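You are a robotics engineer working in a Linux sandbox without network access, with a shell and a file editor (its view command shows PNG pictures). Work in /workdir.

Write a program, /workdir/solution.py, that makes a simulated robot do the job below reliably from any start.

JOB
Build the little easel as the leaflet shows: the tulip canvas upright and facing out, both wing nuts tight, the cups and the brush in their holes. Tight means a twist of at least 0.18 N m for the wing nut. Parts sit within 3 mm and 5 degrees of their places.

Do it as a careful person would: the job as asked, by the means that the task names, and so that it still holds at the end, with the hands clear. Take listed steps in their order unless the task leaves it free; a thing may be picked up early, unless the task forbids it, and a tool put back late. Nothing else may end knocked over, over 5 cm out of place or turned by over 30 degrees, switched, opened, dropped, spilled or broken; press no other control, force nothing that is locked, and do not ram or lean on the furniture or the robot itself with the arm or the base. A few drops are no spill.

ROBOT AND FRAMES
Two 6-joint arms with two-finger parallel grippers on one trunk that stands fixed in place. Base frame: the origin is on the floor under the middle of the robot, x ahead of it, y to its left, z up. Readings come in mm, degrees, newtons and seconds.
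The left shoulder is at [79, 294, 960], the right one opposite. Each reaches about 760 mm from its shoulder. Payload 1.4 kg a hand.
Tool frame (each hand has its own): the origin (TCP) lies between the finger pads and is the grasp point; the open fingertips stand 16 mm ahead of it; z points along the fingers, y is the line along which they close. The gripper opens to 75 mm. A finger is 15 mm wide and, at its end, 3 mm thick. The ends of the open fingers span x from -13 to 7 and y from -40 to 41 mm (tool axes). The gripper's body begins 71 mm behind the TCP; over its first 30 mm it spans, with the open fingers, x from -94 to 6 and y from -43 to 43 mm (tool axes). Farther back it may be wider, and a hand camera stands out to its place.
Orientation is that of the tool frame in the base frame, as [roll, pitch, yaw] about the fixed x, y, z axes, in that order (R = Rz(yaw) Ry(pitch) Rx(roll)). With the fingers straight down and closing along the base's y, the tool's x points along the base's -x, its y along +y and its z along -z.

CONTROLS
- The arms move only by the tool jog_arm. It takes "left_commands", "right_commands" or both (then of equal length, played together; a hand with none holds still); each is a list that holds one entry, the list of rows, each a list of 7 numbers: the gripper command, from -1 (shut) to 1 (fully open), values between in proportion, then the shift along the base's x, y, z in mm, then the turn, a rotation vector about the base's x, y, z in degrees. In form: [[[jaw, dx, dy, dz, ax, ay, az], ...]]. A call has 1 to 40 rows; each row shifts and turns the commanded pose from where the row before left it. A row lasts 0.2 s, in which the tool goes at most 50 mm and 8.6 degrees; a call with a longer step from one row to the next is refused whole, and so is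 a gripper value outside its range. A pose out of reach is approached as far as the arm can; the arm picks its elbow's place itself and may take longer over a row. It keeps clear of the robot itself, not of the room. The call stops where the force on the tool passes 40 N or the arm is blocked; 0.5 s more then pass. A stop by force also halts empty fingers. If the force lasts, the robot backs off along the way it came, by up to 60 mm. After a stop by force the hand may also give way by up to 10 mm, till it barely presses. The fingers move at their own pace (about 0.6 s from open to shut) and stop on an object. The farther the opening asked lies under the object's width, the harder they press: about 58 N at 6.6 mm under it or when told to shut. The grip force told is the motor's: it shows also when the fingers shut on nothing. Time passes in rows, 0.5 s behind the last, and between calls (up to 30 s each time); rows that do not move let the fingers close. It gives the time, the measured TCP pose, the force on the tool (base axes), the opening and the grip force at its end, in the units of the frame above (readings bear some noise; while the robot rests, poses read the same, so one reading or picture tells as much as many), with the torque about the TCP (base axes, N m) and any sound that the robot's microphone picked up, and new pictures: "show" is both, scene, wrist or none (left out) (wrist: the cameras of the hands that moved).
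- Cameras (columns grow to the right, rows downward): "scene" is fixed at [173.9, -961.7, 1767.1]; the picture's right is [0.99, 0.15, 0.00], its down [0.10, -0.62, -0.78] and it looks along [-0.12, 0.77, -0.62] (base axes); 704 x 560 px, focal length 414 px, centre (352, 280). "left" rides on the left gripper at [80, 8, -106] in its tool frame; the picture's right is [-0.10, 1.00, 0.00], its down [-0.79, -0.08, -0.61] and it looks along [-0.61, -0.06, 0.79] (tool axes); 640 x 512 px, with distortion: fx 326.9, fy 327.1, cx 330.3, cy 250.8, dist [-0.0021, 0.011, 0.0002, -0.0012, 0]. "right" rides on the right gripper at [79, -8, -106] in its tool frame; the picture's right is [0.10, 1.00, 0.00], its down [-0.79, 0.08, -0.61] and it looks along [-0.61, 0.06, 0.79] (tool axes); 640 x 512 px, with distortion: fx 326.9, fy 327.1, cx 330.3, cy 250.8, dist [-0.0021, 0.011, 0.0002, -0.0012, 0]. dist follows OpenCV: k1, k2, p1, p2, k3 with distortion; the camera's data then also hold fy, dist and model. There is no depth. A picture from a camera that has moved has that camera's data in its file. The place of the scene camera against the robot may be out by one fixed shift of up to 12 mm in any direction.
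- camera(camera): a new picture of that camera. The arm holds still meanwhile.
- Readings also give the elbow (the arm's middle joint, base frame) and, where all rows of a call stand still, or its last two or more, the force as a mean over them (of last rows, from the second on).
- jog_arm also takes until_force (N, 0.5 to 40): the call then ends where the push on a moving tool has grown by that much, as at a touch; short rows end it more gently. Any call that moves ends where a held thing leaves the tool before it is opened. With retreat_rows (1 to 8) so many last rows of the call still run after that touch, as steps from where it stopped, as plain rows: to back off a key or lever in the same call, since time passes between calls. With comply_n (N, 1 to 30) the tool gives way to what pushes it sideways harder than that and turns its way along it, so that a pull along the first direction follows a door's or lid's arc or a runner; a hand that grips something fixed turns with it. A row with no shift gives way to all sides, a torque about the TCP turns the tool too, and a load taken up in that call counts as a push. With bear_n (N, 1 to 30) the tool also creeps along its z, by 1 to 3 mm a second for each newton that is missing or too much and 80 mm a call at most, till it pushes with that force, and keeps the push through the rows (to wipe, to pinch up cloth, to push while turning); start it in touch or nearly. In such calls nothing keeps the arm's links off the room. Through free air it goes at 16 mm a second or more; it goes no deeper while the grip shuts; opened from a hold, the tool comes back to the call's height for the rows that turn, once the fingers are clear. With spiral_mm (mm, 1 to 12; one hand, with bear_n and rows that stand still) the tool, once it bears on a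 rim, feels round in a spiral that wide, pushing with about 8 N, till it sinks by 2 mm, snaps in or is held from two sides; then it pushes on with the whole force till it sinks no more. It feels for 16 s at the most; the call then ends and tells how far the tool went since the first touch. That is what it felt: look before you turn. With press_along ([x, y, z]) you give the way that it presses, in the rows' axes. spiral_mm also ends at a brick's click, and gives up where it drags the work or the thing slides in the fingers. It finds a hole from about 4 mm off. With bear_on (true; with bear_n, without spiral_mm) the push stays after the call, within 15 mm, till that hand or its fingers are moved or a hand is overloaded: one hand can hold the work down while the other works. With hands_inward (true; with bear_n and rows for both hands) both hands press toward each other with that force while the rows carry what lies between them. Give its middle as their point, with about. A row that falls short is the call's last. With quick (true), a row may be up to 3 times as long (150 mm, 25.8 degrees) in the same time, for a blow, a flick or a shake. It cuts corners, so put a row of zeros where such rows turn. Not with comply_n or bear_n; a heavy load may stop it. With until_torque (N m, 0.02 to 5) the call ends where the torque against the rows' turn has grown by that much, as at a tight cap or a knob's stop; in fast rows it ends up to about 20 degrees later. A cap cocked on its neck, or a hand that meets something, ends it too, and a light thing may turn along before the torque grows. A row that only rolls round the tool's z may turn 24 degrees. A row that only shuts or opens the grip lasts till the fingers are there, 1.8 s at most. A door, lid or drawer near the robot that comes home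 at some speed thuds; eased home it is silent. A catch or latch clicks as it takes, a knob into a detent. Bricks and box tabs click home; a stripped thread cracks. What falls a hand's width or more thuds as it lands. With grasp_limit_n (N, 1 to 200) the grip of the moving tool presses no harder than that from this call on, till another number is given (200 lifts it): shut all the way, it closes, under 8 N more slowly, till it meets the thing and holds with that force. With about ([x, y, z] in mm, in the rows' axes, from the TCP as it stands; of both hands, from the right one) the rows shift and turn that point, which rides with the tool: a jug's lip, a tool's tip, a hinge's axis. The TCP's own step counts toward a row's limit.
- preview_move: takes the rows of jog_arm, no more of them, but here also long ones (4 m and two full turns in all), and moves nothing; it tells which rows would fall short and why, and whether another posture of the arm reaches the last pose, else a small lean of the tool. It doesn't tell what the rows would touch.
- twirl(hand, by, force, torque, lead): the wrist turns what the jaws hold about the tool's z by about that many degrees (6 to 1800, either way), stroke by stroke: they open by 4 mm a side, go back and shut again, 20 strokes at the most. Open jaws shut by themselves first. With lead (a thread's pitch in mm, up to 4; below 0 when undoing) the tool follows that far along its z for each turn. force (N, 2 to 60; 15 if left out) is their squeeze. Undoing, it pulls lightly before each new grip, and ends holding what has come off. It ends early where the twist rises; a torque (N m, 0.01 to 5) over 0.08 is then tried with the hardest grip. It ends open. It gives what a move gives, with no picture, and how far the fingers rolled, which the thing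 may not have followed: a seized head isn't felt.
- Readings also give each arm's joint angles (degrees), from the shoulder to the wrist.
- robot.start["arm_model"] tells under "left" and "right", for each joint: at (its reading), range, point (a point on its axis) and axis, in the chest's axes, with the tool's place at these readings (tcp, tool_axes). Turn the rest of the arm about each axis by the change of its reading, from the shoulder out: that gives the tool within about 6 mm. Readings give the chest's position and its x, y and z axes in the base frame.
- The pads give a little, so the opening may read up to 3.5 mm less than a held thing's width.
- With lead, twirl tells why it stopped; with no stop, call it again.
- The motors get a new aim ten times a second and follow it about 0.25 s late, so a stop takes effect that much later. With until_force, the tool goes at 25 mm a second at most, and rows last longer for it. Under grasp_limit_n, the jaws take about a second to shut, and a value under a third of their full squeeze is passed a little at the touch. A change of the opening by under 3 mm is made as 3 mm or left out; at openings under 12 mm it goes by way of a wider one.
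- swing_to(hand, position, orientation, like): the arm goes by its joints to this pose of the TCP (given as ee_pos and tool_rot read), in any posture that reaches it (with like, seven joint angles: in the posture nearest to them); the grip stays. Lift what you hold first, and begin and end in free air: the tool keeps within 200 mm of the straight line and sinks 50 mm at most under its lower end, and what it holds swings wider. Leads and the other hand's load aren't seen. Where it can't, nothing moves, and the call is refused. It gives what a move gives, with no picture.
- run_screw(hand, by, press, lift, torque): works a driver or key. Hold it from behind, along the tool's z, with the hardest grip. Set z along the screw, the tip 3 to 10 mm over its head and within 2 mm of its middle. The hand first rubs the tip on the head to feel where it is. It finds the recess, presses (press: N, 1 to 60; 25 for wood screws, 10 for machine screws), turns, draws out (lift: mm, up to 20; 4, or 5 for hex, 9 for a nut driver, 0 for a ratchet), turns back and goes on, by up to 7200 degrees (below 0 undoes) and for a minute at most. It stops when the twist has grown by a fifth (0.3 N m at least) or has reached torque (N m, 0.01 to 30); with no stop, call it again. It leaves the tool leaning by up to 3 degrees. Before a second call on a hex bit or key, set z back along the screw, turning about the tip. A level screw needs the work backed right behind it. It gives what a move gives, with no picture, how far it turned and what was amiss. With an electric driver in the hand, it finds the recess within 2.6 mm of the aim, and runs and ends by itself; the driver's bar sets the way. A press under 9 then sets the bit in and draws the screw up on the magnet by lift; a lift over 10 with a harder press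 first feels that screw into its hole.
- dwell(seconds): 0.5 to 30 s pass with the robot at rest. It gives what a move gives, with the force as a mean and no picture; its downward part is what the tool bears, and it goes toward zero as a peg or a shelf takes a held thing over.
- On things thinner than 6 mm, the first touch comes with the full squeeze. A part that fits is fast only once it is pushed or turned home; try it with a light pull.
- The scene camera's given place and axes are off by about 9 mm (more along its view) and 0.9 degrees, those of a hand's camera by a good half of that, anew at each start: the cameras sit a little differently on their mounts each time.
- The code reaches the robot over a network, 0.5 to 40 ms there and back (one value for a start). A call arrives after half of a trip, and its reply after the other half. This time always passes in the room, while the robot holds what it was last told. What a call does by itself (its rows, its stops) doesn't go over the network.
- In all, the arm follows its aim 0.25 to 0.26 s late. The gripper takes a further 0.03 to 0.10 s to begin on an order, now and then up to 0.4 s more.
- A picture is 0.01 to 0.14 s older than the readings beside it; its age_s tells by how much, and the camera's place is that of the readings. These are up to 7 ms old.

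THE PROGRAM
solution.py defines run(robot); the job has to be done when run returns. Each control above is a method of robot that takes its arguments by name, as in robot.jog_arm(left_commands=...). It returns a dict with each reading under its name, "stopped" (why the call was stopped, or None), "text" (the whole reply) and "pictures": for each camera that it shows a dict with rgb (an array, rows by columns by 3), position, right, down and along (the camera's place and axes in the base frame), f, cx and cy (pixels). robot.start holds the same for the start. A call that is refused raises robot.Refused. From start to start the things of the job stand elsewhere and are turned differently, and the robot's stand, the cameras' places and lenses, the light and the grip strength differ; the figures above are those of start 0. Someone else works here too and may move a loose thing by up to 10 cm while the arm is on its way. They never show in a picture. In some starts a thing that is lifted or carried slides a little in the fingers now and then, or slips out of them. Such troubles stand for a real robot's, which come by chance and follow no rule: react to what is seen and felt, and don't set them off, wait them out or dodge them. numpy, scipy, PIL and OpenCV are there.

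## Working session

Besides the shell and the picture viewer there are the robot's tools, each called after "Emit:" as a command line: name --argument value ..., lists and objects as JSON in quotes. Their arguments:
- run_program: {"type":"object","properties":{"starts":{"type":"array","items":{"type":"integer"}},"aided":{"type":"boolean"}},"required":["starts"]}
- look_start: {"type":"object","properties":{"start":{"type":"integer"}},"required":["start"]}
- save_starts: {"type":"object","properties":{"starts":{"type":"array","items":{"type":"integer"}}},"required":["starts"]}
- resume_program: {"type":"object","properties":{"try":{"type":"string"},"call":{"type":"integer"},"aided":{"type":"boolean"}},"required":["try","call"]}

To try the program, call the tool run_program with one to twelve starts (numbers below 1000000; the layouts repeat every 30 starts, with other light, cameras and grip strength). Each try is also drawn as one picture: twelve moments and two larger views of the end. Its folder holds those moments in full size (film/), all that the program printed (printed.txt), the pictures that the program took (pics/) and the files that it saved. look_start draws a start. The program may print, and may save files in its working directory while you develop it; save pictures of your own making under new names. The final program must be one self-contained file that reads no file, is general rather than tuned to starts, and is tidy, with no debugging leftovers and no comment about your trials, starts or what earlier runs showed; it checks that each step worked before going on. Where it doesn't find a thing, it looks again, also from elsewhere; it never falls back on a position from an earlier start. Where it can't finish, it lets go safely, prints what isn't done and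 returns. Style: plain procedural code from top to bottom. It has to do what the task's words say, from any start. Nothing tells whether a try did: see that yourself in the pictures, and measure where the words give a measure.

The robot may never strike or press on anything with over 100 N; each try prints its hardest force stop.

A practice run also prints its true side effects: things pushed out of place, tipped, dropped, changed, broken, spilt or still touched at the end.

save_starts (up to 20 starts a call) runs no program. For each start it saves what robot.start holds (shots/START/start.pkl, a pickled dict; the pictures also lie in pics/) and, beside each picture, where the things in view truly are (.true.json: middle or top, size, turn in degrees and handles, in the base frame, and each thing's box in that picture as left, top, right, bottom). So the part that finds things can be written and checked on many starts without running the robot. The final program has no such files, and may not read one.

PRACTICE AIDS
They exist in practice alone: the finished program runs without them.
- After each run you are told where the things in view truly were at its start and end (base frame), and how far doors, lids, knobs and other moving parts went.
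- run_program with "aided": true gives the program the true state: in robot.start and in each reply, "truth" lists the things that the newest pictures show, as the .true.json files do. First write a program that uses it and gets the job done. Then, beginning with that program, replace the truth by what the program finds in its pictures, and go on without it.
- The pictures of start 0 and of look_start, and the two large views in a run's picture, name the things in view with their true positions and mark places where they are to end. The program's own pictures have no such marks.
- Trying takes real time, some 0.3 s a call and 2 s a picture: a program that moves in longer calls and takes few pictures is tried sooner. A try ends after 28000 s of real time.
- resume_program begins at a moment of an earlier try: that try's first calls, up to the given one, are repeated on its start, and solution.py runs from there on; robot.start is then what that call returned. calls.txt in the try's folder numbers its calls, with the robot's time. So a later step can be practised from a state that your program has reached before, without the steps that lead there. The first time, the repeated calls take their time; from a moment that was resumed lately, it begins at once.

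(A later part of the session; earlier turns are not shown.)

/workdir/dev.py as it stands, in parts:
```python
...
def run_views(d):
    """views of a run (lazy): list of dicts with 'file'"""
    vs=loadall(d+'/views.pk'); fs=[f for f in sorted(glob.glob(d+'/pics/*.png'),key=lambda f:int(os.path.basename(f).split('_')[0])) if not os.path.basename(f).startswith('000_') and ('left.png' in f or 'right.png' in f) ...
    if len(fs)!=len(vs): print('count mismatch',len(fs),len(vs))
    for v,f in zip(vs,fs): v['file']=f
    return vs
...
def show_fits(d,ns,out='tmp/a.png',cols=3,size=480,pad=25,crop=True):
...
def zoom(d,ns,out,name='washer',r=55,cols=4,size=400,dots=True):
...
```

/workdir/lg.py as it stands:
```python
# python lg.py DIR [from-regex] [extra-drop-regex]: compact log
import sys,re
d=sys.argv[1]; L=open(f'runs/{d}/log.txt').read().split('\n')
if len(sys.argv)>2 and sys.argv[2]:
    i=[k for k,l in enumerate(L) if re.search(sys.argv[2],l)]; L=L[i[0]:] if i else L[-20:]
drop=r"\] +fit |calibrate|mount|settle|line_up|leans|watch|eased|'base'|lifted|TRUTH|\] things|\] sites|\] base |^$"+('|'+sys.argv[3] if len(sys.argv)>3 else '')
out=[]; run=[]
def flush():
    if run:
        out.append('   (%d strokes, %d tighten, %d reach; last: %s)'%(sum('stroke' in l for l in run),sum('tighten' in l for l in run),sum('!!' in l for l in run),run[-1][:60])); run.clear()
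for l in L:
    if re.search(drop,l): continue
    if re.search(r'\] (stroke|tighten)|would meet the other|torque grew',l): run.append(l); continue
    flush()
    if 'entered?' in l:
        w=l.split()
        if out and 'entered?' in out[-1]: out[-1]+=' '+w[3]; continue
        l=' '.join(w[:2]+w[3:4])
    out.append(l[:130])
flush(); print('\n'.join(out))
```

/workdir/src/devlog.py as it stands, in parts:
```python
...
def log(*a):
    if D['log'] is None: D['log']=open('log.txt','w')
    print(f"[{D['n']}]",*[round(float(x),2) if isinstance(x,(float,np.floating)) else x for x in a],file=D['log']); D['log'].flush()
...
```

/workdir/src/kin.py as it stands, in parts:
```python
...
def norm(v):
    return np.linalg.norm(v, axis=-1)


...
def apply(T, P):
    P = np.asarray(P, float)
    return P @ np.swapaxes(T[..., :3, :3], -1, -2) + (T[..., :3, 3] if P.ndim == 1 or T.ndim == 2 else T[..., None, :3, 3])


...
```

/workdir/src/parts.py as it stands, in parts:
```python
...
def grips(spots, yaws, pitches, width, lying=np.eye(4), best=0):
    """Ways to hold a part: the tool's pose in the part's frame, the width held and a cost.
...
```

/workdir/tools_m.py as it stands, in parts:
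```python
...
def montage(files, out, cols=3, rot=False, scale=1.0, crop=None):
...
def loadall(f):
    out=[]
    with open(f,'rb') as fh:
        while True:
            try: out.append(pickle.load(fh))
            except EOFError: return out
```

```bash
cd /workdir && python lg.py 040_start5 "FIT washer" | cut -c1-150 | head -70; grep -n "" runs/040_start5/log.txt | tail -32 | cut -c1-170
```

```text
[454] === FIT washer 2 left 4.13
[456] resync left [-0.31 -1.4  -7.3   0.12  0.81  0.32]
[457] TROUBLE the washer 2 is not where it was
[459] resync left [ 2.55  2.19  5.58  0.08 -0.54 -0.26]
[461] locate washer 2 [0.73 0.6 ] [0.79 0.3 ] [0.73 0.3 ] [0.54 0.3 ]
[461] === FIT washer 2 left 4.51
[463] resync left [-2.19 -2.62  5.24 -0.36 -0.13  0.01]
[470] gripped washer 2 18.2 55.2 [ 0.11 -0.03 -0.31]
[475] easel moved [ 2.53 -0.95 -0.08]
[481] entered? -4.61
[484] home? True [ 0.46 -1.04  6.73] 1.0
[489] placed washer 2 left 0.82 81 0.85 [ 0.08  0.86 -0.03] 0.85
[489] === FIT washer 1 right 4.17
[497] gripped washer 1 18.6 55.9 [0.38 0.07 0.46]
[500] resync left [-0.16  2.96 -5.89  0.24  0.11  0.37]
[507] entered? -8.29
[510] home? True [0.15 1.23 2.83] 1.0
[515] placed washer 1 right 0.76 94 0.85 [-0.31  0.84  0.44] 0.99
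[515] === FIT nut 1 left 3.08
[518] TROUBLE the nut 1 is not where it was
[522] locate nut 1 [0.74 1.  ] [0.73 1.  ] [0.25 0.43] [0.24 0.43]
[522] === FIT nut 2 left 3.6
[524] !! left stopped in row 27 (left hand): the arm was blocked (hand on something outside); the commanded pose is now the measur
[524] TROUBLE the left arm was stopped on its way
[525] === FIT nut 2 left 6.6
[526] resync left [ 6.37 -8.5  -6.97 -2.13 -1.2   0.98]
[527] TROUBLE the nut 2 is not where it was
[529] resync left [ 0.88 -2.24 12.02  0.68 -1.   -0.58]
[531] locate nut 2 [0.72 1.45] [0.71 1.45] [0.72 0.6 ] [0.11 0.44]
[531] === FIT nut 2 left 6.23
[533] resync left [ -3.15   4.2  -14.98   1.69   1.61   0.  ]
[541] gripped nut 2 12.7 54.6 [-0.56 -0.07  0.32]
[546] slid in the hand 0.34 0.78 [-6.26 -0.16  0.47  0.27 -0.04  0.09]
[554] entered? -0.39 -2.89
[564] caught? 5.34
   (24 strokes, 6 tighten, 0 reach; last: [696] tighten 43.93 2.12 0.35)
[700] === MOVE nut 1 right 7.21 0.0 [ 275.77 -140.29]
[710] gripped nut 1 12.7 55.0 [-0.82  0.2  -0.65]
[717] === FIT nut 1 left 2.37
[727] gripped nut 1 12.7 55.1 [-1.53 -1.77  3.39]
[738] entered? -0.65 -3.56
[748] caught? 5.51
   (2 strokes, 0 tighten, 0 reach; last: [755] stroke 90.21 0.44 29.2)
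[760] TROUBLE the nut 1 could not be tightened
1743:[735]   fit held nut 1 n 130 sup 0.81 [-1.4  -0.29 -1.49  0.3  -0.07  0.13]
1744:[735]   fit mate n 219 sup 0.72 [-2.8   1.25  0.58  0.   -0.1   0.84]
1745:[735]   fit mate n 230 sup 0.63 [-0.61 -1.72 -0.64 -0.16  0.04  0.19]
1746:[735]   fit nut 1 n 129 sup 0.5 [-7.84 -2.43  3.18  0.29 -0.96 -0.21]
1747:[735] line_up [-7.12 -3.17  0.87  0.39 -0.32 -0.53 -2.2  -0.23  2.79 -0.14 -0.21 -0.3 ] [0.39 0.43 0.3  0.45 0.72 0.48]
1748:[737]   settle [-1.   -0.1   0.66] [-0.14 -0.55  0.46]
1749:[738] entered? 0 -0.65 [ 2.   -0.65  1.99]
1750:[740]   settle [ 1.03 -0.15 -1.06]
1751:[742]   fit base n 0 sup 0.0 [-0. -0.  0. -0. -0. -0.]
1752:[742]   fit base n 134 sup 0.99 [-1.5  -0.25  0.09 -0.04  0.1  -0.03]
1753:[742]   fit held nut 1 n 129 sup 0.84 [-1.32 -0.32 -1.62  0.15 -0.03  0.09]
1754:[742]   fit mate n 218 sup 0.74 [-1.66  0.29  1.15  0.04 -0.49 -0.12]
1755:[742]   fit mate n 229 sup 0.65 [-0.55 -2.05 -0.26 -0.19  0.06  0.3 ]
1756:[742]   fit nut 1 n 123 sup 0.62 [-8.25 -1.87  3.45  0.25 -0.68 -0.18]
1757:[742] line_up [-5.79 -2.89  0.26  0.77 -0.34  0.16 -2.49 -0.22  2.91 -0.05 -0.08 -0.19] [0.36 0.41 0.28 0.45 0.72 0.47]
1758:[745]   settle [ 0.23 -0.24 -1.98] [ 0.32 -0.24 -2.18] [ 0.66 -0.24  0.48]
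1759:[746] entered? 1 -3.56 [-0.15 -0.04 -0.92]
1760:[748]   fit base n 0 sup 0.0 [-0. -0.  0.  0. -0.  0.]
1761:[748]   fit base n 133 sup 0.98 [-1.73 -0.34 -0.04 -0.04  0.12  0.04]
1762:[748]   fit held nut 1 n 123 sup 0.76 [-1.34 -0.37 -1.59  0.13 -0.09  0.02]
1763:[748]   fit mate n 205 sup 0.73 [-1.39 -0.03  1.08 -0.05 -0.4   0.36]
1764:[748]   fit mate n 212 sup 0.61 [-0.26 -1.82 -0.2  -0.18  0.05  0.47]
1765:[748]   fit nut 1 n 121 sup 0.63 [-8.34 -0.44  2.67  0.29 -1.04  0.05]
1766:[748] line_up [-6.09 -2.59  0.39  0.7  -0.49 -0.09 -2.46 -0.26  2.84 -0.06 -0.31 -0.12] [0.36 0.4  0.27 0.45 0.72 0.49]
1767:[748] caught? 5.51
1768:[749] stroke 90.0 0.36 12.7
1769:[751]   fit nut n 215 sup 0.78 [ 2.86 -0.88  1.06 -0.17  0.12 -0.15]
1770:[753]   settle [0.01 0.1  2.5 ] [0.11 0.09 2.5 ]
1771:[755] stroke 90.21 0.44 29.2
1772:[757]   fit nut n 161 sup 0.82 [ 1.08  0.54 -1.99  0.27  0.45 90.54]
1773:[759]   settle [-1.36  0.22 -0.46] [-1.36  0.22 -0.46]
1774:[760] TROUBLE the nut 1 could not be tightened
```

```bash
cd /workdir && export OMP_NUM_THREADS=1 && cat dev.py | sed -n 1,200p | grep -n "def \|^import\|^exec" ; python - <<'E'
exec(open('dev.py').read())
calls=loadall('runs/040_start5/calls.pk')
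for c in calls:
    if 746<=c['n']<=761:
        n=c['now'];h=c['hand']; print(c['n'],h,c['rows'],round(c['jaw'],2),np.round(n[h+'_ee_pos'],1),np.round(n[h+'_tool_rot'],1),n[h+'_opening'],n[h+'_force'],n['stopped'])
show_fits('runs/040_start5',[747,748,751,757],'tmp/a.png',2,(640,512))
E
```

```text
1:import sys,os,glob
7:def campose(p): return frame(p['position'],Rotation.from_matrix(np.array([p['right'],p['down'],p['along']]).T).as_matrix())
8:def draw(view,items,scale=3,crop=None,pad=15,flip=True):
20:def rectify(view,C,x0,x1,y0,y1,z,s=6,grid=10):
28:import json
29:def run_views(d):
35:def full(v):
38:def rd(r,h): return frame(r[h+'_ee_pos'],Rotation.from_euler('xyz',r[h+'_tool_rot'],degrees=True).as_matrix())
39:def log(*a): pass
40:def truth_pose(t):
43:def calibrated(d,verbose=False):
65:def show_fits(d,ns,out='tmp/a.png',cols=3,size=480,pad=25,crop=True):
77:def zoom(d,ns,out,name='washer',r=55,cols=4,size=400,dots=True):
746 left 35 -1.0 [407.8  32.1 981.6] [-173.2   42.4 -177.2] 12.7 [1.6, -1.7, 2.0] None
749 left 12 -1.0 [411.6  32.9 977.7] [172.3  40.1  84.3] 12.7 [-3.3, 1.1, -1.9] None
750 left 16 0.23 [406.5  34.8 984.7] [-173.1   42.8 -177.1] 45.7 [-2.6, 4.1, -2.9] None
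752 left 1 0.23 [409.4  33.7 986.2] [-172.9   42.9 -176.7] 45.7 [-1.1, 1.0, -0.1] None
753 left 1 0.23 [409.5  33.7 986.2] [-172.9   42.9 -176.7] 45.7 [0.0, 1.0, 0.6] None
754 left 2 -1.0 [409.7  33.6 985.6] [-173.2   42.6 -176.6] 29.2 [0.9, 0.8, 0.3] None
755 left 12 -1.0 [413.8  32.1 981.4] [172.6  40.6  84.5] 29.2 [-3.2, 1.7, -0.4] None
756 left 16 0.23 [407.8  33.8 984.6] [-173.4   42.8 -176.8] 46.2 [-2.7, 2.0, -1.1] None
758 left 1 0.23 [408.6  33.9 982.4] [-173.3   42.2 -176. ] 46.2 [-0.3, 1.4, -0.3] None
759 left 1 0.23 [408.6  33.9 982.4] [-173.3   42.2 -176. ] 46.2 [-1.2, 1.1, -0.1] None
760 left 2 -1.0 [411.3  33.4 984.3] [-172.9   42.8 -175.3] 1.9 [0.8, -0.2, 0.0] None
761 left 4 -1.0 [403.8  33.1 991.1] [-174.2   39.1 -175.9] 2.0 [-1.5, 1.4, -7.1] NoneTraceback (most recent call last):
  File "<stdin>", line 6, in <module>
  File "<string>", line 71, in show_fits
TypeError: unsupported operand type(s) for /: 'tuple' and 'int'
```

```bash
cd /workdir && export OMP_NUM_THREADS=1 && sed -n 60,100p dev.py; python - <<'E'
exec(open('dev.py').read())
show_fits('runs/040_start5',[747,748,751,757],'tmp/a.png',2,560,pad=70)
E
```

```text
            if verbose: print(v['n'],r['count'],round(r['support'],2))
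            if r['support']>.75 and r['count']>100: note_sight(v,r,0)
        calibrate()
    for v in vs: v['pose']=camera_pose(v['hand'],v['q'])
    return vs,list(tr.values())
def show_fits(d,ns,out='tmp/a.png',cols=3,size=480,pad=25,crop=True):
    fs=loadall(d+'/fits.pk'); vs={v['n']:v for v in run_views(d)}; ims=[]
    for n in ns:
        im=cv2.imread(vs[n]['file']); own=[f for f in fs if f['n']==n]
        a=np.vstack([f['uv'] for f in own]+[np.zeros((0,2))])
        c=(max(0,int(a[:,0].min()-pad)),max(0,int(a[:,1].min()-pad)),int(a[:,0].max()+pad),int(a[:,1].max()+pad)) if len(a) and crop else (0,0,640,512)
        im=im[c[1]:c[3],c[0]:c[2]]; sc=size/max(im.shape[:2]); im=cv2.resize(im,None,fx=sc,fy=sc,interpolation=cv2.INTER_CUBIC)
        for k,f in enumerate(own):
            for u,v in (f['uv']-c[:2]+0.5)*sc-0.5: cv2.circle(im,(int(u*8),int(v*8)),6,((255,255,0),(255,0,255),(0,255,0),(0,0,255))[k%4],-1,cv2.LINE_AA,3)
        im=np.ascontiguousarray(im[::-1,::-1]); cv2.putText(im,'%d %s'%(n,vs[n]['hand'][0]),(3,14),0,0.5,(0,255,255),1); ims.append(im)
    montage(ims,out,cols)

def zoom(d,ns,out,name='washer',r=55,cols=4,size=400,dots=True):
    fs=loadall(d+'/fits.pk'); vs={v['n']:v for v in run_views(d)}; ims=[]
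    for n in ns:
        if n not in vs: continue
        im=cv2.imread(vs[n]['file']); own=[f for f in fs if f['n']==n]
        k=[f for f in own if name in f['name'] and len(f['uv'])]
        if not k: continue
        c=k[-1]['uv'].mean(0); rr=max(r,np.ptp(k[-1]['uv'],axis=0).max()*1.1); c0=np.maximum(c-rr,0).astype(int)
        im=im[c0[1]:int(c[1]+rr),c0[0]:int(c[0]+rr)]; sc=size/max(im.shape[:2]); im=cv2.resize(im,None,fx=sc,fy=sc,interpolation=cv2.INTER_CUBIC)
        for j,f in enumerate(own*dots):
            for u,v in (f['uv']-c0+0.5)*sc-0.5: cv2.circle(im,(int(u*8),int(v*8)),8,((255,255,0),(255,0,255),(0,255,0),(0,0,255))[j%4],-1,cv2.LINE_AA,3)
        im=np.ascontiguousarray(im[::-1,::-1]); cv2.putText(im,'%d %s'%(n,vs[n]['hand'][0]),(3,14),0,0.5,(0,255,255),1); ims.append(im)
    montage(ims,out,cols)
```

View /workdir/tmp/a.png

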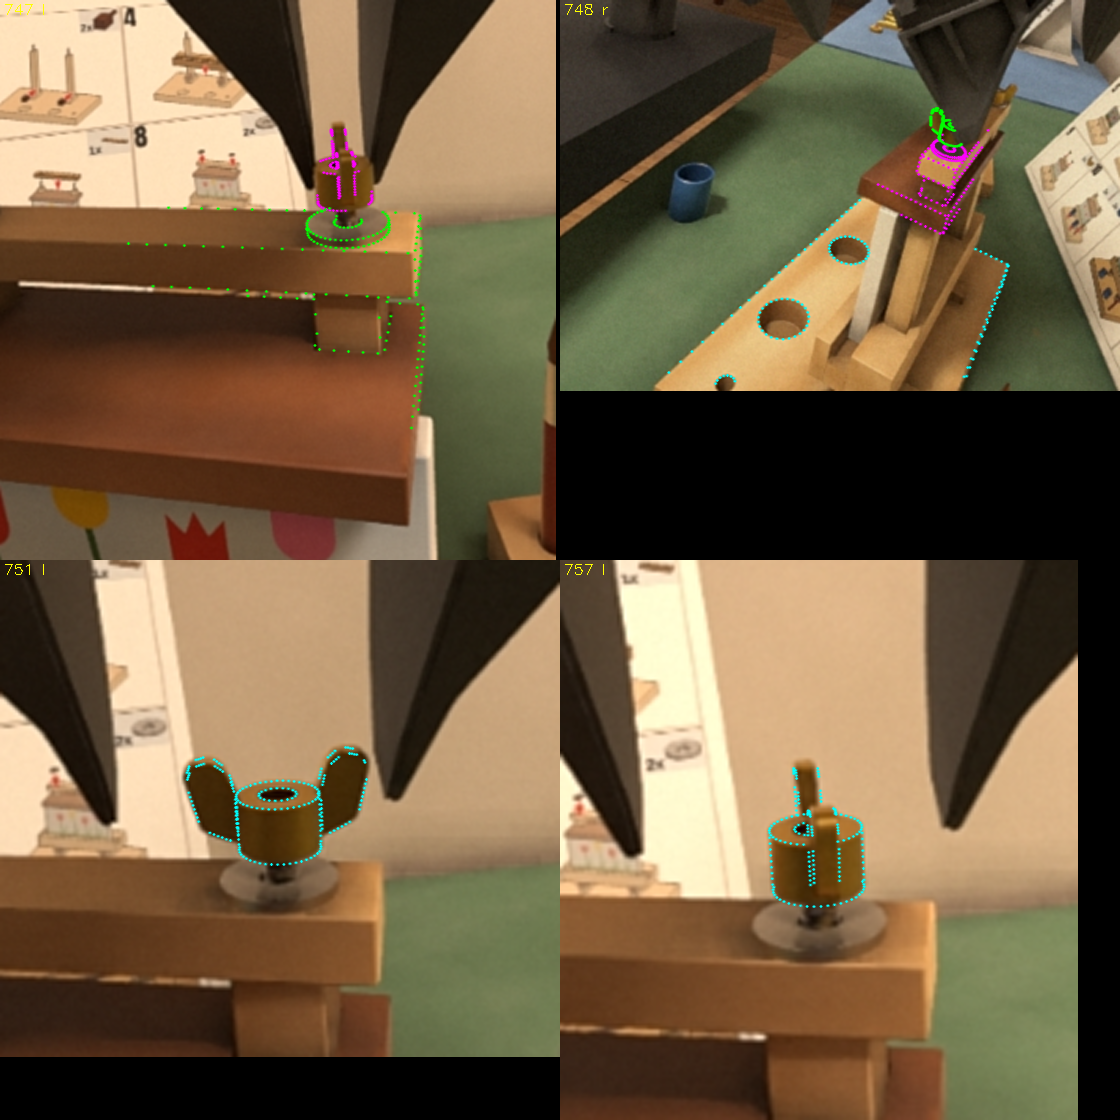

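```bash
cd /workdir && export OMP_NUM_THREADS=1 && for s in 23 0 15 18 5; do echo == $s; grep -A9 -m1 "FIT washer" runs/040_start$s/log.txt | cut -c1-140 | grep -v "fit base"; done; grep -h "gripped washer" runs/03[4-9]*/log.txt runs/040*/log.txt | cut -c1-70
```

```text
== 23
[368] === FIT washer 2 right 3.74
[371]   fit washer 2 n 96 sup 0.94 [-0.37 -1.81 -0.95 -0.    0.04 -0.  ]
[375]   settle [-2.2   2.02  2.93] [-3.31  0.76  0.29] [-1.2   0.13 -0.17]
[376]   settle [-0.15 -0.74  0.21]
[377] gripped washer 2 10.6 58.2 [-0.04  0.38  0.1 ]
[378] TROUBLE the fingers missed the washer 2
[381]   fit washer 2 n 109 sup 0.32 [-7.44  1.77  0.14 -0.01  0.01 -0.  ]
[381]   fit washer 2 n 109 sup 0.3 [-0.12 -0.08  0.08 -0.01  0.01 -0.  ]
[381]   fit washer 2 n 109 sup 0.25 [ 1.83 -4.22  0.1  -0.01  0.   -0.  ]
[381]   fit washer 2 n 109 sup 0.25 [ 0.01 -0.03  0.07 -0.01  0.   -0.  ]
== 0
[424] === FIT washer 2 right 4.17
[427]   fit washer 2 n 97 sup 0.89 [ 0.91 -1.67 -0.81 -0.01  0.03 -0.  ]
[430]   settle [-0.72  1.73  4.01] [-0.53  0.73  1.01]
[432]   settle [-0.23  0.63  1.5 ] [-0.03  0.63 -0.2 ]
[433] gripped washer 2 10.3 58.5 [ 0.09  0.22 -0.1 ]
[434] TROUBLE the fingers missed the washer 2
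[437]   fit washer 2 n 109 sup 0.38 [-9.87 -2.26  0.24 -0.02 -0.   -0.  ]
[437]   fit washer 2 n 109 sup 0.38 [-0.   -0.09  0.12 -0.02 -0.   -0.  ]
[437]   fit washer 2 n 109 sup 0.38 [ 1.01 -4.05  0.21 -0.02 -0.   -0.  ]
[437]   fit washer 2 n 109 sup 0.38 [ 0.   -0.    0.12 -0.02 -0.   -0.  ]
== 15
[456] === FIT washer 2 right 4.13
[459]   fit washer 2 n 96 sup 0.96 [ 0.97 -1.8  -0.88 -0.01  0.03 -0.  ]
[463]   settle [1.69 1.1  2.2 ] [ 0.99 -0.73  0.53] [-0.06 -0.9  -0.53]
[464]   settle [ 0.68 -0.18  0.21]
[465] gripped washer 2 18.7 60.2 [ 0.37 -0.4   0.11]
[466] lifted [-1.23 -2.35 -4.62 -0.24  0.44 -0.12]
[468] watch 29 [0.78 0.9 ] [ 295.51  148.62 1067.64]
[470]   fit held washer 2 n 61 sup 0.98 [ 0.25 -0.    0.25  0.    0.19 -0.  ]
== 18
[481] === FIT washer 2 right 3.49
[484]   fit washer 2 n 95 sup 0.93 [ 1.72 -1.09 -0.4  -0.01  0.01 -0.01]
[488]   settle [2.14 1.46 3.02] [1.73 0.96 2.7 ] [1.33 0.46 0.61]
[490]   settle [-1.18  0.24 -1.21] [-1.08  0.24 -1.11]
[491] gripped washer 2 18.8 57.0 [-0.68  0.24 -0.77]
[492] lifted [-2.49 -0.36 -7.35  0.06  0.67 -0.09]
[494] watch 42 [0.76 1.06] [ 317.84   -8.07 1070.28]
[496]   fit held washer 2 n 63 sup 0.84 [-0.38 -0.01 -0.22  0.03  0.03 -0.02]
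== 5
[454] === FIT washer 2 left 4.13
[456] resync left [-0.31 -1.4  -7.3   0.12  0.81  0.32]
[457]   fit washer 2 n 97 sup 0.18 [-5.37 -2.17 -0.47 -0.   -0.   -0.  ]
[457] TROUBLE the washer 2 is not where it was
[459] resync left [ 2.55  2.19  5.58  0.08 -0.54 -0.26]
[461]   fit washer 2 n 95 sup 0.79 [ 1.11  1.67 -0.12 -0.03  0.    0.  ]
[461]   fit washer 2 n 95 sup 0.73 [-0.02 -0.02 -0.12 -0.03  0.    0.  ]
[461]   fit washer 2 n 106 sup 0.38 [ 3.32  0.3   0.01 -0.01 -0.01  0.01]
[461]   fit washer 2 n 106 sup 0.37 [ 0.04 -0.05  0.06 -0.01 -0.01  0.01]
[461]   fit washer 2 n 95 sup 0.79 [ 1.11  1.67 -0.12 -0.03  0.    0.  ]
[445] gripped washer 2 17.2 58.5 [ 1.28 -1.69  0.45]
[498] gripped washer 1 18.6 57.9 [0.57 0.43 0.15]
[524] gripped washer 2 17.4 57.8 [-0.95 -0.41  0.06]
[540] gripped washer 2 17.2 57.5 [ 0.11 -1.58  4.26]
[569] gripped washer 1 18.8 57.6 [-0.98 -0.23  0.12]
[425] gripped washer 2 17.2 58.4 [-0.9   0.32 -0.71]
[455] gripped washer 1 0.0 44.4 [5.96 2.14 6.9 ]
[449] gripped washer 2 0.0 44.2 [0.97 1.26 4.21]
[461] gripped washer 1 17.3 57.6 [-0.39 -0.72 -0.68]
[603] gripped washer 2 17.4 54.0 [ 0.19 -0.43 -0.09]
[674] gripped washer 1 15.3 54.4 [-0.25  2.1   1.99]
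[452] gripped washer 2 14.5 49.9 [-1.   -2.22  1.87]
[465] gripped washer 1 17.2 50.5 [0.43 1.33 0.94]
[869] gripped washer 2 17.4 51.4 [1.01 2.14 1.25]
[433] gripped washer 2 10.3 58.5 [ 0.09  0.22 -0.1 ]
[445] gripped washer 1 17.2 58.2 [0.09 0.04 0.69]
[486] gripped washer 2 17.2 58.0 [ 0.38 -0.05 -3.79]
[465] gripped washer 2 18.7 60.2 [ 0.37 -0.4   0.11]
[496] gripped washer 1 0.0 46.1 [1.64 1.41 4.55]
[510] gripped washer 1 17.2 59.9 [-0.1  -0.96 -3.54]
[491] gripped washer 2 18.8 57.0 [-0.68  0.24 -0.77]
[536] gripped washer 1 18.4 57.5 [ 0.4  -0.05 -0.96]
[377] gripped washer 2 10.6 58.2 [-0.04  0.38  0.1 ]
[390] gripped washer 1 17.2 58.3 [1.49 0.37 0.69]
[427] gripped washer 2 17.2 57.9 [ 0.23  0.54 -4.23]
[470] gripped washer 2 18.2 55.2 [ 0.11 -0.03 -0.31]
[497] gripped washer 1 18.6 55.9 [0.38 0.07 0.46]
```

```bash
cd /workdir && export OMP_NUM_THREADS=1 && python - <<'E'
exec(open('dev.py').read())
import cv2
ims=[]
for s,ns in ((23,[371,381]),(0,[427,437]),(15,[459]),(18,[484])):
    d='runs/040_start%d'%s
    zoom(d,ns[:1],'tmp/z%d.png'%s,'washer',r=90,cols=1,size=480,dots=False); ims.append(cv2.imread('tmp/z%d.png'%s))
    vs={v['n']:v for v in run_views(d)}
    for n in ns:
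        print(s,n,[(t['name'],np.round(t['centre'],1).tolist(),t.get('tilt')) for t in vs[n]['truth'] or [] if 'washer' in t['name']])
    for c in loadall(d+'/calls.pk'):
        if ns[0]+4<=c['n']<=ns[0]+7: n=c['now'];h=c['hand']; print('   ',c['n'],np.round(n[h+'_ee_pos'],1),np.round(n[h+'_tool_rot'],1),n[h+'_opening'],n[h+'_force'],[l for l in n['text'].split('\n') if 'sound' in l or 'hear' in l])
montage(ims,'tmp/a.png',2)
E
```

```text
23 371 [('washer', [457.0, -236.0, 757.0], 0), ('washer', [465.0, -280.0, 757.0], 0)]
23 381 [('washer', [457.0, -236.0, 757.0], 0), ('washer', [500.0, -288.0, 741.0], 0)]
    375 [ 454.  -280.7  791.7] [ 179.    43.7 -179.7] 36.0 [-1.1, 1.1, 0.2] []
    376 [ 455.  -281.6  786.1] [ 179.5   43.8 -179.1] 36.0 [-2.2, 1.3, -2.5] []
    377 [ 455.1 -280.5  786. ] [ 179.1   43.8 -179.3] 10.6 [-2.1, -0.3, 3.3] []
    378 [ 455.4 -280.7  786.2] [ 179.    43.9 -179.3] 36.3 [0.0, 0.3, 1.2] []
0 427 [('washer', [565.0, -235.0, 757.0], 0), ('washer', [565.0, -280.0, 757.0], 0)]
0 437 [('washer', [565.0, -235.0, 757.0], 0), ('washer', [598.0, -279.0, 741.0], 0)]
    431 [ 557.  -279.8  774.8] [179.2  39.8 176.9] 36.1 [0.3, 0.0, -0.1] []
    432 [ 557.2 -279.8  773.1] [179.2  39.8 176.9] 36.1 [-1.0, 0.6, 1.5] []
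    433 [ 557.3 -280.2  773.2] [179.3  39.9 176.9] 10.3 [-0.3, -0.4, 1.2] []
    434 [ 557.4 -280.3  773.1] [179.3  40.  176.9] 36.3 [-0.5, 0.8, 1.2] []
15 459 [('washer', [515.0, -135.0, 757.0], 0), ('washer', [515.0, -180.0, 757.0], 0)]
    463 [ 507.8 -182.2  773.6] [175.5  37.7 175.5] 36.0 [3.3, 2.2, -1.1] []
    464 [ 508.5 -181.5  768.3] [175.5  37.8 175.6] 36.0 [0.5, 0.2, 0.8] []
    465 [ 508.2 -181.7  768.2] [175.6  37.7 175.6] 18.7 [-0.6, -0.3, 0.6] []
    466 [ 506.8 -183.6  808.7] [175.9  37.1 175.7] 18.7 [6.3, 2.0, -1.9] []
18 484 [('washer', [615.0, -285.0, 757.0], 0), ('washer', [615.0, -330.0, 757.0], 0)]
    488 [ 611.4 -330.   771.6] [-179.    36.7 -178.7] 36.0 [0.5, -0.5, 1.6] []
    489 [ 608.9 -330.2  763.8] [-179.    36.4 -178.8] 36.0 [2.5, 0.3, 0.9] []
    490 [ 609.  -330.2  763.9] [-179.    36.4 -178.8] 36.0 [-1.9, 0.7, 1.1] []
    491 [ 609.4 -330.2  764.2] [-179.    36.6 -178.8] 18.8 [-0.6, 0.2, 0.3] []
```

View /workdir/tmp/a.png

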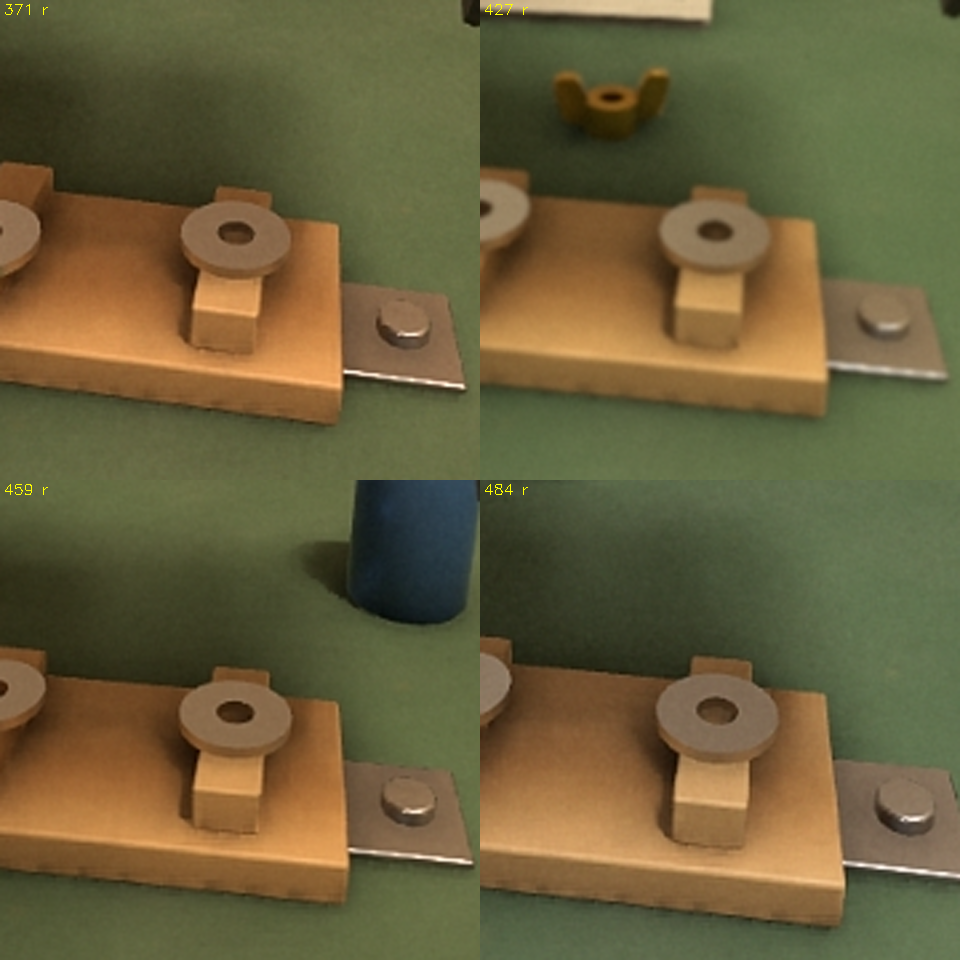

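```bash
cd /workdir && cat src/models.py | cut -c1-200; sed -n 1,117p src/plan.py
```

```text
def mount(hand):
    """The hand camera's nominal pose in the tool frame."""
    s = SIDE[hand]
    along, right = unit([-0.6096, -0.0598 * s, 0.7905]), unit([-0.0977 * s, 0.9952, 0])
    right = unit(right - along * (right @ along))
    return frame([80, 8 * s, -106], np.array([right, np.cross(along, right), along]).T)


def finger_edges(hand, opening):
    """The fingers' outline as the hand's own camera sees it."""
    both = [[(5.4, 3.14, 14), (5.4, 7.55, -11), (5.6, 22.75, -48)], [(5.5, 0.3, 15.3), (6, 2.7, 15.3)],
            [(1.5, 0, 15.3), (-5, 0, 16.15), (-13.7, 0, 7), (-19.9, 0.1, 0), (-30.1, 0.85, -11), (-39.9, 1.5, -22)]]
    one = [[(-39.9, 1.5, -22), (-51.4, 2.2, -35)], [(3.5, 24.93, -61.6), (-14.5, 24.8, -61.7)]]
    other = [[(3.55, 24.8, -54), (3.3, 24.95, -70)], [(5, -29, -62.85), (5, -8, -62.85)]]
    return shape(2.5, *[outline((np.array(line) + [0, opening / 2, 0]) * [1, s * SIDE[hand], 1], False)
                        for s, lines in ((-1, both + one), (1, both + other)) for line in lines])


@functools.lru_cache(200)
def gripper(opening):
    """The hand as convex bodies in the tool frame."""
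    levels = [(16, -5, 3), (-11, -30, 7.6), (-35, -51.5, 17.5), (-48, -66, 23), (-62, -94, 25), (-76, -94, 25)]
    solids = []
    for s in (-1, 1):
        for pair in zip(levels, levels[1:]):
            solids.append(solid([(x, s * (opening / 2 + y), z) for z, back, thick in pair for x in (back, 5.6) for y in (0, thick)]))
    solids += block(-94, 6, -44, 44, -100, -62.5)['solids'] + block(-90, -12, -32, 32, -200, -100)['solids']
    return {'solids': solids}


@functools.lru_cache(200)
def bulky(opening, hand):
    """The hand with its camera and wrist, as it hides things from the other camera."""
    y = 8 * SIDE[hand]
    extra = block(68, 108, y - 18, y + 18, -138, -92)['solids'] + block(-12, 70, y - 14, y + 14, -136, -108)['solids']
    return {'solids': gripper(opening)['solids'] + extra + block(-130, 0, -45, 45, -290, -135)['solids'], 'margin': 1.2}


POSTS = (-55.0, 55.0)
BASE = shape(4, block(-125, 125, -80, 80, -23, 0), *[window(x - 6.25, x + 6.25, 28.75, 41.25, 0) for x in POSTS],
             ring((-45, -50, 0), 17.5), ring((45, -50, 0), 17.5), ring((103, -48, 0), 5.55))
UPRIGHT = shape(2, block(-5.7, 5.7, -5.8, 5.8, -18, 0), block(-7.7, 7.7, -23.7, 23.7, 0.2, 7.6), block(-7.8, 7.8, -7.8, 7.8, 0.2, 159.9),
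                rod((0, 0, 160), (0, 0, 183), 2.7, ()), ring((0, -7.85, 22), 3.7, (0, 1, 0)), ring((0, 7.85, 22), 3.7, (0, 1, 0)))
PEG = shape(1.2, block(-6.8, 6.8, -21.9, 0, -6.8, 6.8), rod((0, 0, 0), (0, 20, 0), 2.8, (1,)))
LEDGE = shape(3, block(-94.9, 94.9, -12, 15.1, 0.3, 25.8), block(-94.9, 94.9, -35.6, -25.4, 0.3, 25.8),
              {'solids': block(-94.9, 94.9, -35, 15, 0.3, 13)['solids']}, window(-94.9, 94.9, -25.4, -12, 13),
              *[window(x - 8.55, x + 8.55, -8.55, 8.55, 25.8) for x in POSTS])
CLAMP = shape(3, block(-71.9, 71.9, -42.6, 13.5, 0.3, 11.8), *[window(x - 8.7, x + 8.7, -8.7, 8.7, 11.8) for x in POSTS])
CROSSBAR = shape(3, block(-71.9, 71.9, -10.9, 10.9, 0.5, 11.8), *[ring((x, 0, 11.8), 3.64) for x in POSTS])
WING = np.array([(7, 2), (13, 5), (15, 13), (14, 15.7), (11, 16.5), (8, 14), (7, 10)])
NUT = shape(1, rod((0, 0, 0), (0, 0, 9.5), 6.9), ring((0, 0, 9.5), 3.14),
            *[prism([(s * x, -1.75, z) for x, z in WING], (0, 3.5, 0)) for s in (-1, 1)])
WASHER = shape(1, rod((0, 0, 0), (0, 0, 2), 10), ring((0, 0, 2), 3.4))
CUP = shape(2, rod((0, 0, 0), (0, 0, 42), 16.5), ring((0, 0, 42), 14.5))
BRUSH = shape(2, rod((0, 0, 0), (0, 0, 82), 4.8), {'solids': rod((0, 0, 82), (0, 0, 130), 4.5)['solids']})
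CANVAS = shape(3, block(-75, 75, -6, 6, 0, 90))
STAND = shape(3, block(-50, 50, -21, -7, 0, 18), block(-50, 50, 7, 21, 0, 18), {'solids': block(-72, 72, -12, 12, 0, 5)['solids']})
RACK = shape(2, block(-22, 22, -20, 20, 0, 30), block(-22, 22, -120, -20, 0, 8), block(-18, 18, -60.3, -49.7, 8, 16),
             block(-18, 18, -105.3, -94.7, 8, 16), {'solids': block(-12, 12, -142, 42, 0, 6)['solids']})


# ---------------------------------------------------------------- keeping clear

def bounds(model):
    """The model's bodies as boxes (low and high corner) in its own frame."""
    return np.array([(body['corners'].min(0), body['corners'].max(0)) for body in model['solids']])


@functools.lru_cache(200)
def hand_balls(width):
    """The hand with its camera as balls (x, y, z, radius) in the tool frame."""
    rows = [(14.5, 1.5, -3.5, 2), (8, 2, -10, 3), (0, 2.8, -17, 3), (-10, 3.8, -25, 4), (-22, 6, -33, 3), (-35, 9, -41, 3),
            (-48, 11.5, -53, 3), (-66, 13, -80, 4)]
    balls = [(x, s * (width / 2 + r), z, r) for z, r, back, count in rows for x in np.linspace(back, 5.6 - r, count) for s in (-1, 1)]
    balls += [(x, y, -82, 21) for x in (-76, -44, -12) for y in (-27, 0, 27)]
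    balls += [(-48, 0, -125, 40), (-46, 0, -160, 42), (0, 0, -122, 13), (25, 0, -122, 13), (50, 0, -122, 13)]
    return np.array(balls)


def fill(model, size=17.0):
    """Balls that cover a model."""
    balls = []
    for low, high in bounds(model):
        counts = np.ceil((high - low) / size).astype(int)
        cell = (high - low) / counts
        balls += [(*(low + cell * (np.array(i) + 0.5)), norm(cell) / 2) for i in np.ndindex(*counts)]
    return np.array(balls)


def arm_balls(hand, q, width, load=None):
    """The centres (stack, ball, xyz) and radii of the balls that make up the arm, its hand and its load."""
    links = frame(S['errors'][hand][12:15]) @ np.array(chain(hand, true_joints(hand, q)))
    own = np.vstack([hand_balls(round(width)), [*apply(S['mount'][hand], (0, 0, -11)), 14]] + ([] if load is None else [load]))
    centres = [apply(links[6], own[:, :3]), apply(links[4], [(0, 0, 0), (52, 0, 0), (0, 0, 74)]),
               apply(links[2], [(0, 0, 0), (65, 0, 55), (125, 0, 60), (185, 0, 60)])]
    return np.concatenate(centres, -2), np.concatenate([own[:, 3], [42, 36, 45, 48, 42, 40, 40]])


def boxes_of(model, pose):
    return [(inv(pose), low, high) for low, high in bounds(model)]


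def without(*names):
    return {name: thing for name, thing in S['things'].items() if name not in names}


def scenery(things):
    """Boxes for the robot's stand and for these things."""
    boxes = [(np.eye(4), np.array(low, float), np.array(high, float)) for low, high in ROBOT]
    return boxes + [box for thing in things.values() for box in boxes_of(thing['model'], thing['pose'])]


def arm_boxes(hand, q, width=75, load=None, margin=0):
    centres, radii = arm_balls(hand, q, width, load)
    return [(np.eye(4), c - r - margin, c + r + margin) for c, r in zip(centres, radii) if r > 5]


def obstacles(hand):
    """All that an arm has to keep off just now, but the table top."""
    other = OTHER[hand]
    return scenery(S['things']) + S['keep_off'] + arm_boxes(other, angles(other), opening(other), margin=25)


def room(centres, radii, boxes, cap=40.0):
    """The least distance (at most cap) from each stack's balls to the boxes."""
    least = np.full(len(centres), cap)
    lows, highs = (centres - radii[:, None]).min(1) - cap, (centres + radii[:, None]).max(1) + cap
    for T, low, high in boxes:
        middle, half = apply(inv(T), (low + high) / 2), np.abs(T[:3, :3].T) @ (high - low) / 2
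        near = np.nonzero(((middle + half > lows) & (middle - half < highs)).all(1))[0]
        if len(near):
            out = np.abs(apply(T, centres[near]) - (low + high) / 2) - (high - low) / 2
            distance = norm(np.maximum(out, 0)) + np.minimum(out.max(-1), 0) - radii
            least[near] = np.minimum(least[near], distance.min(1))
    return least


def clearance(hand, q, width, boxes, load=None, floor=TABLE):
    centres, radii = arm_balls(hand, q, width, load)
    height = centres[..., 2] - radii - floor
    return np.minimum(room(centres, radii, boxes), (height + np.where(radii < 4, 8, 0)).min(1))


def route(hand, start, goal, width, boxes, load=None):
    """Joint angles to pass on a free way from start to goal, or None. The room asked for grows away from both ends."""
    ends = np.array([start, goal])
    tight = np.minimum(clearance(hand, ends, width, boxes, load, TABLE + 35) - 1.5, 3)
    places = true_pose(hand, ends)
    chance = np.random.default_rng(0)

    def free(path, most):
        q = np.vstack([np.linspace(a, b, int((np.abs(b - a) * LEVERS).sum() / 14) + 2) for a, b in zip([start] + path, path)])
        gone = norm(true_pose(hand, q)[:, None, :3, 3] - places[:, :3, 3])
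        needed = np.minimum(most, (tight + np.where(tight < 0, 0.15, most / 150) * gone).min(1))
        return all((clearance(hand, q[some], width, boxes, load, TABLE + 35) >= needed[some]).all()
                   for some in (slice(None, None, 7), slice(None)))

    def beside(T, offset):
        return np.clip(solve_arm(hand, frame(offset) @ T)[0], Q_LOW + 4, Q_HIGH - 4)

    def ways():
        yield [goal]
        for level in np.arange(places[:, 2, 3].min() + 40, 1180, 40):
            yield [beside(T, UP * (level - T[2, 3])) for T in places if level > T[2, 3]] + [goal]
        for attempt in range(300):
            first, last = (beside(T, chance.uniform([-80, -60, 0], [70, 60, 150]) * chance.uniform(0.2, 1)) for T in places)
            middle = (first + last) / 2 + chance.normal(0, 1, 6) * [15, 15, 15, 20, 15, 20] - [0, 20, 0, 0, 0, 0]
            yield [first, np.clip(middle, Q_LOW + 4, Q_HIGH - 4), last, goal]

    return next((path for most in (22, 12, 6) for path in ways() if free(path, most)), None)


LEVERS = np.array([7, 7, 6, 4, 3, 2])
PLATFORM = block(-150, 163, -436, 436, 795, 860)
ROBOT = [((-150, -441, 791), (167, 441, 865)), ((-60, -60, 860), (60, 60, 1800)),
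         ((5, 245, 860), (115, 355, 1010)), ((5, -355, 860), (115, -245, 1010))]
```

```bash
cd /workdir && export OMP_NUM_THREADS=1 && python - <<'E'
exec(open('dev.py').read())
poly=np.array([(5.4,0,-11),(5.4,0,14),(1.5,0,15.3),(-5,0,16.15),(-13.7,0,7),(-19.9,0,0),(-30,0,-11)])
def sec(G,z):
    P=apply(G,poly); xs=[a[0]+(b[0]-a[0])*(z-a[2])/(b[2]-a[2]) for a,b in zip(P,P[1:]) if (a[2]-z)*(b[2]-z)<0]
    return np.round(sorted(xs),1), round(P[:,2].min(),1)
for p in (-16,0,10,20,30,38,45,51):
    print(p,[sec(grips([(0,0,d,0)],(0,),(p,),20)[0]['pose'],1) for d in (-2.5,-4)],'nut',sec(grips([(0,0,2.5,0)],(0,),(p,),20)[0]['pose'],7))
E
```

```text
-16 [(array([-5.9,  7.9]), np.float64(-2.6)), (array([-7.7, 10.4]), np.float64(-4.1))] nut (array([-7.3,  9.6]), np.float64(2.4))
0 [(array([-6.9,  7. ]), np.float64(-2.6)), (array([-6.9,  8.4]), np.float64(-4.1))] nut (array([-6.9,  7.9]), np.float64(2.4))
10 [(array([-6.4,  5.7]), np.float64(-1.1)), (array([-6.6,  6.7]), np.float64(-2.6))] nut (array([-6.5,  6.4]), np.float64(3.9))
20 [(array([-5.7,  5.4]), np.float64(-0.6)), (array([-6.2,  6.1]), np.float64(-2.1))] nut (array([-6.1,  5.9]), np.float64(4.4))
30 [(array([-5. ,  2.2]), np.float64(-0.7)), (array([-5.8,  5.8]), np.float64(-2.2))] nut (array([-5.5,  4.6]), np.float64(4.3))
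38 [(array([-4.4,  1.7]), np.float64(-0.9)), (array([-5.6,  4.3]), np.float64(-2.4))] nut (array([-5.2,  3.4]), np.float64(4.1))
45 [(array([-4.1,  1.9]), np.float64(-1.0)), (array([-5.6,  3.8]), np.float64(-2.5))] nut (array([-5.1,  3.2]), np.float64(4.0))
51 [(array([-3.9,  2.2]), np.float64(-1.2)), (array([-5.8,  3.8]), np.float64(-2.7))] nut (array([-5.1,  3.2]), np.float64(3.8))
```

```bash
cd /workdir && grep -B4 "^\[727\] gripped" runs/040_start5/log.txt | cut -c1-150; grep -B4 "^\[496\] gripped" runs/040_start15/log.txt | cut -c1-150; python - <<'E'
import glob,re,numpy as np
rows=[]
for f in glob.glob('runs/03[5-9]*/log.txt')+glob.glob('runs/040*/log.txt'):
    L=open(f).read().split('\n')
    for i,l in enumerate(L):
        if 'gripped' in l and 'settle' in L[i-1]:
            g=np.array(re.findall(r'\[([^\]]*)\]',l)[-1].split(),float); s=[np.array(x.split(),float) for x in re.findall(r'\[([^\]]*)\]',L[i-1])[1:]]
            rows.append((f.split('/')[1],l.split()[0],l.split()[2],s,g))
e=np.array([r[3][-1] for r in rows]); print(len(rows),e.mean(0),e.std(0),(abs(e[:,2])>2).mean(),(np.linalg.norm(e[:,:2],axis=1)>2).mean())
for r in rows:
    if r[2] in('washer','nut','peg','crossbar','clamp') and (r[3][-1][2]>2.2): print(r[0],r[1],r[2],*r[3],r[4])
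E
```

```text
[717] === FIT nut 1 left 2.37
[720]   fit nut 1 n 176 sup 0.63 [ 6.15 -8.96  2.22 -0.08 -0.    4.04]
[724]   settle [ 1.17 -1.74  3.49] [ 0.71 -1.17  1.29] [ 0.22 -0.93  0.83]
[726]   settle [-0.16 -0.63  3.55] [-0.35 -0.62  3.45]
[727] gripped nut 1 12.7 55.1 [-1.53 -1.77  3.39]
[486] === FIT washer 1 right 4.27
[489]   fit washer 1 n 98 sup 0.89 [ 0.28 -0.07 -0.71 -0.02  0.05  0.  ]
[493]   settle [ 2.22 -0.42  0.3 ] [ 1.24 -0.21 -0.29] [-0.36 -0.86 -1.87]
[495]   settle [ 1.07 -0.01  2.45] [-0.32 -0.63  1.38]
[496] gripped washer 1 0.0 46.1 [1.64 1.41 4.55]
216 [-0.09569444  0.00305556  0.35597222] [0.58958592 0.48536729 0.73673138] 0.023148148148148147 0.004629629629629629
039_start18 [260] peg [-0.85  0.96  3.29] [-1.26  1.69  2.39] [-0.55  1.88  2.66]
040_start5 [727] nut [-0.16 -0.63  3.55] [-0.35 -0.62  3.45] [-1.53 -1.77  3.39]
040_start18 [599] nut [ 1.58 -0.16  3.12] [ 1.81 -0.15  2.66] [ 1.91 -0.37  0.58]
```

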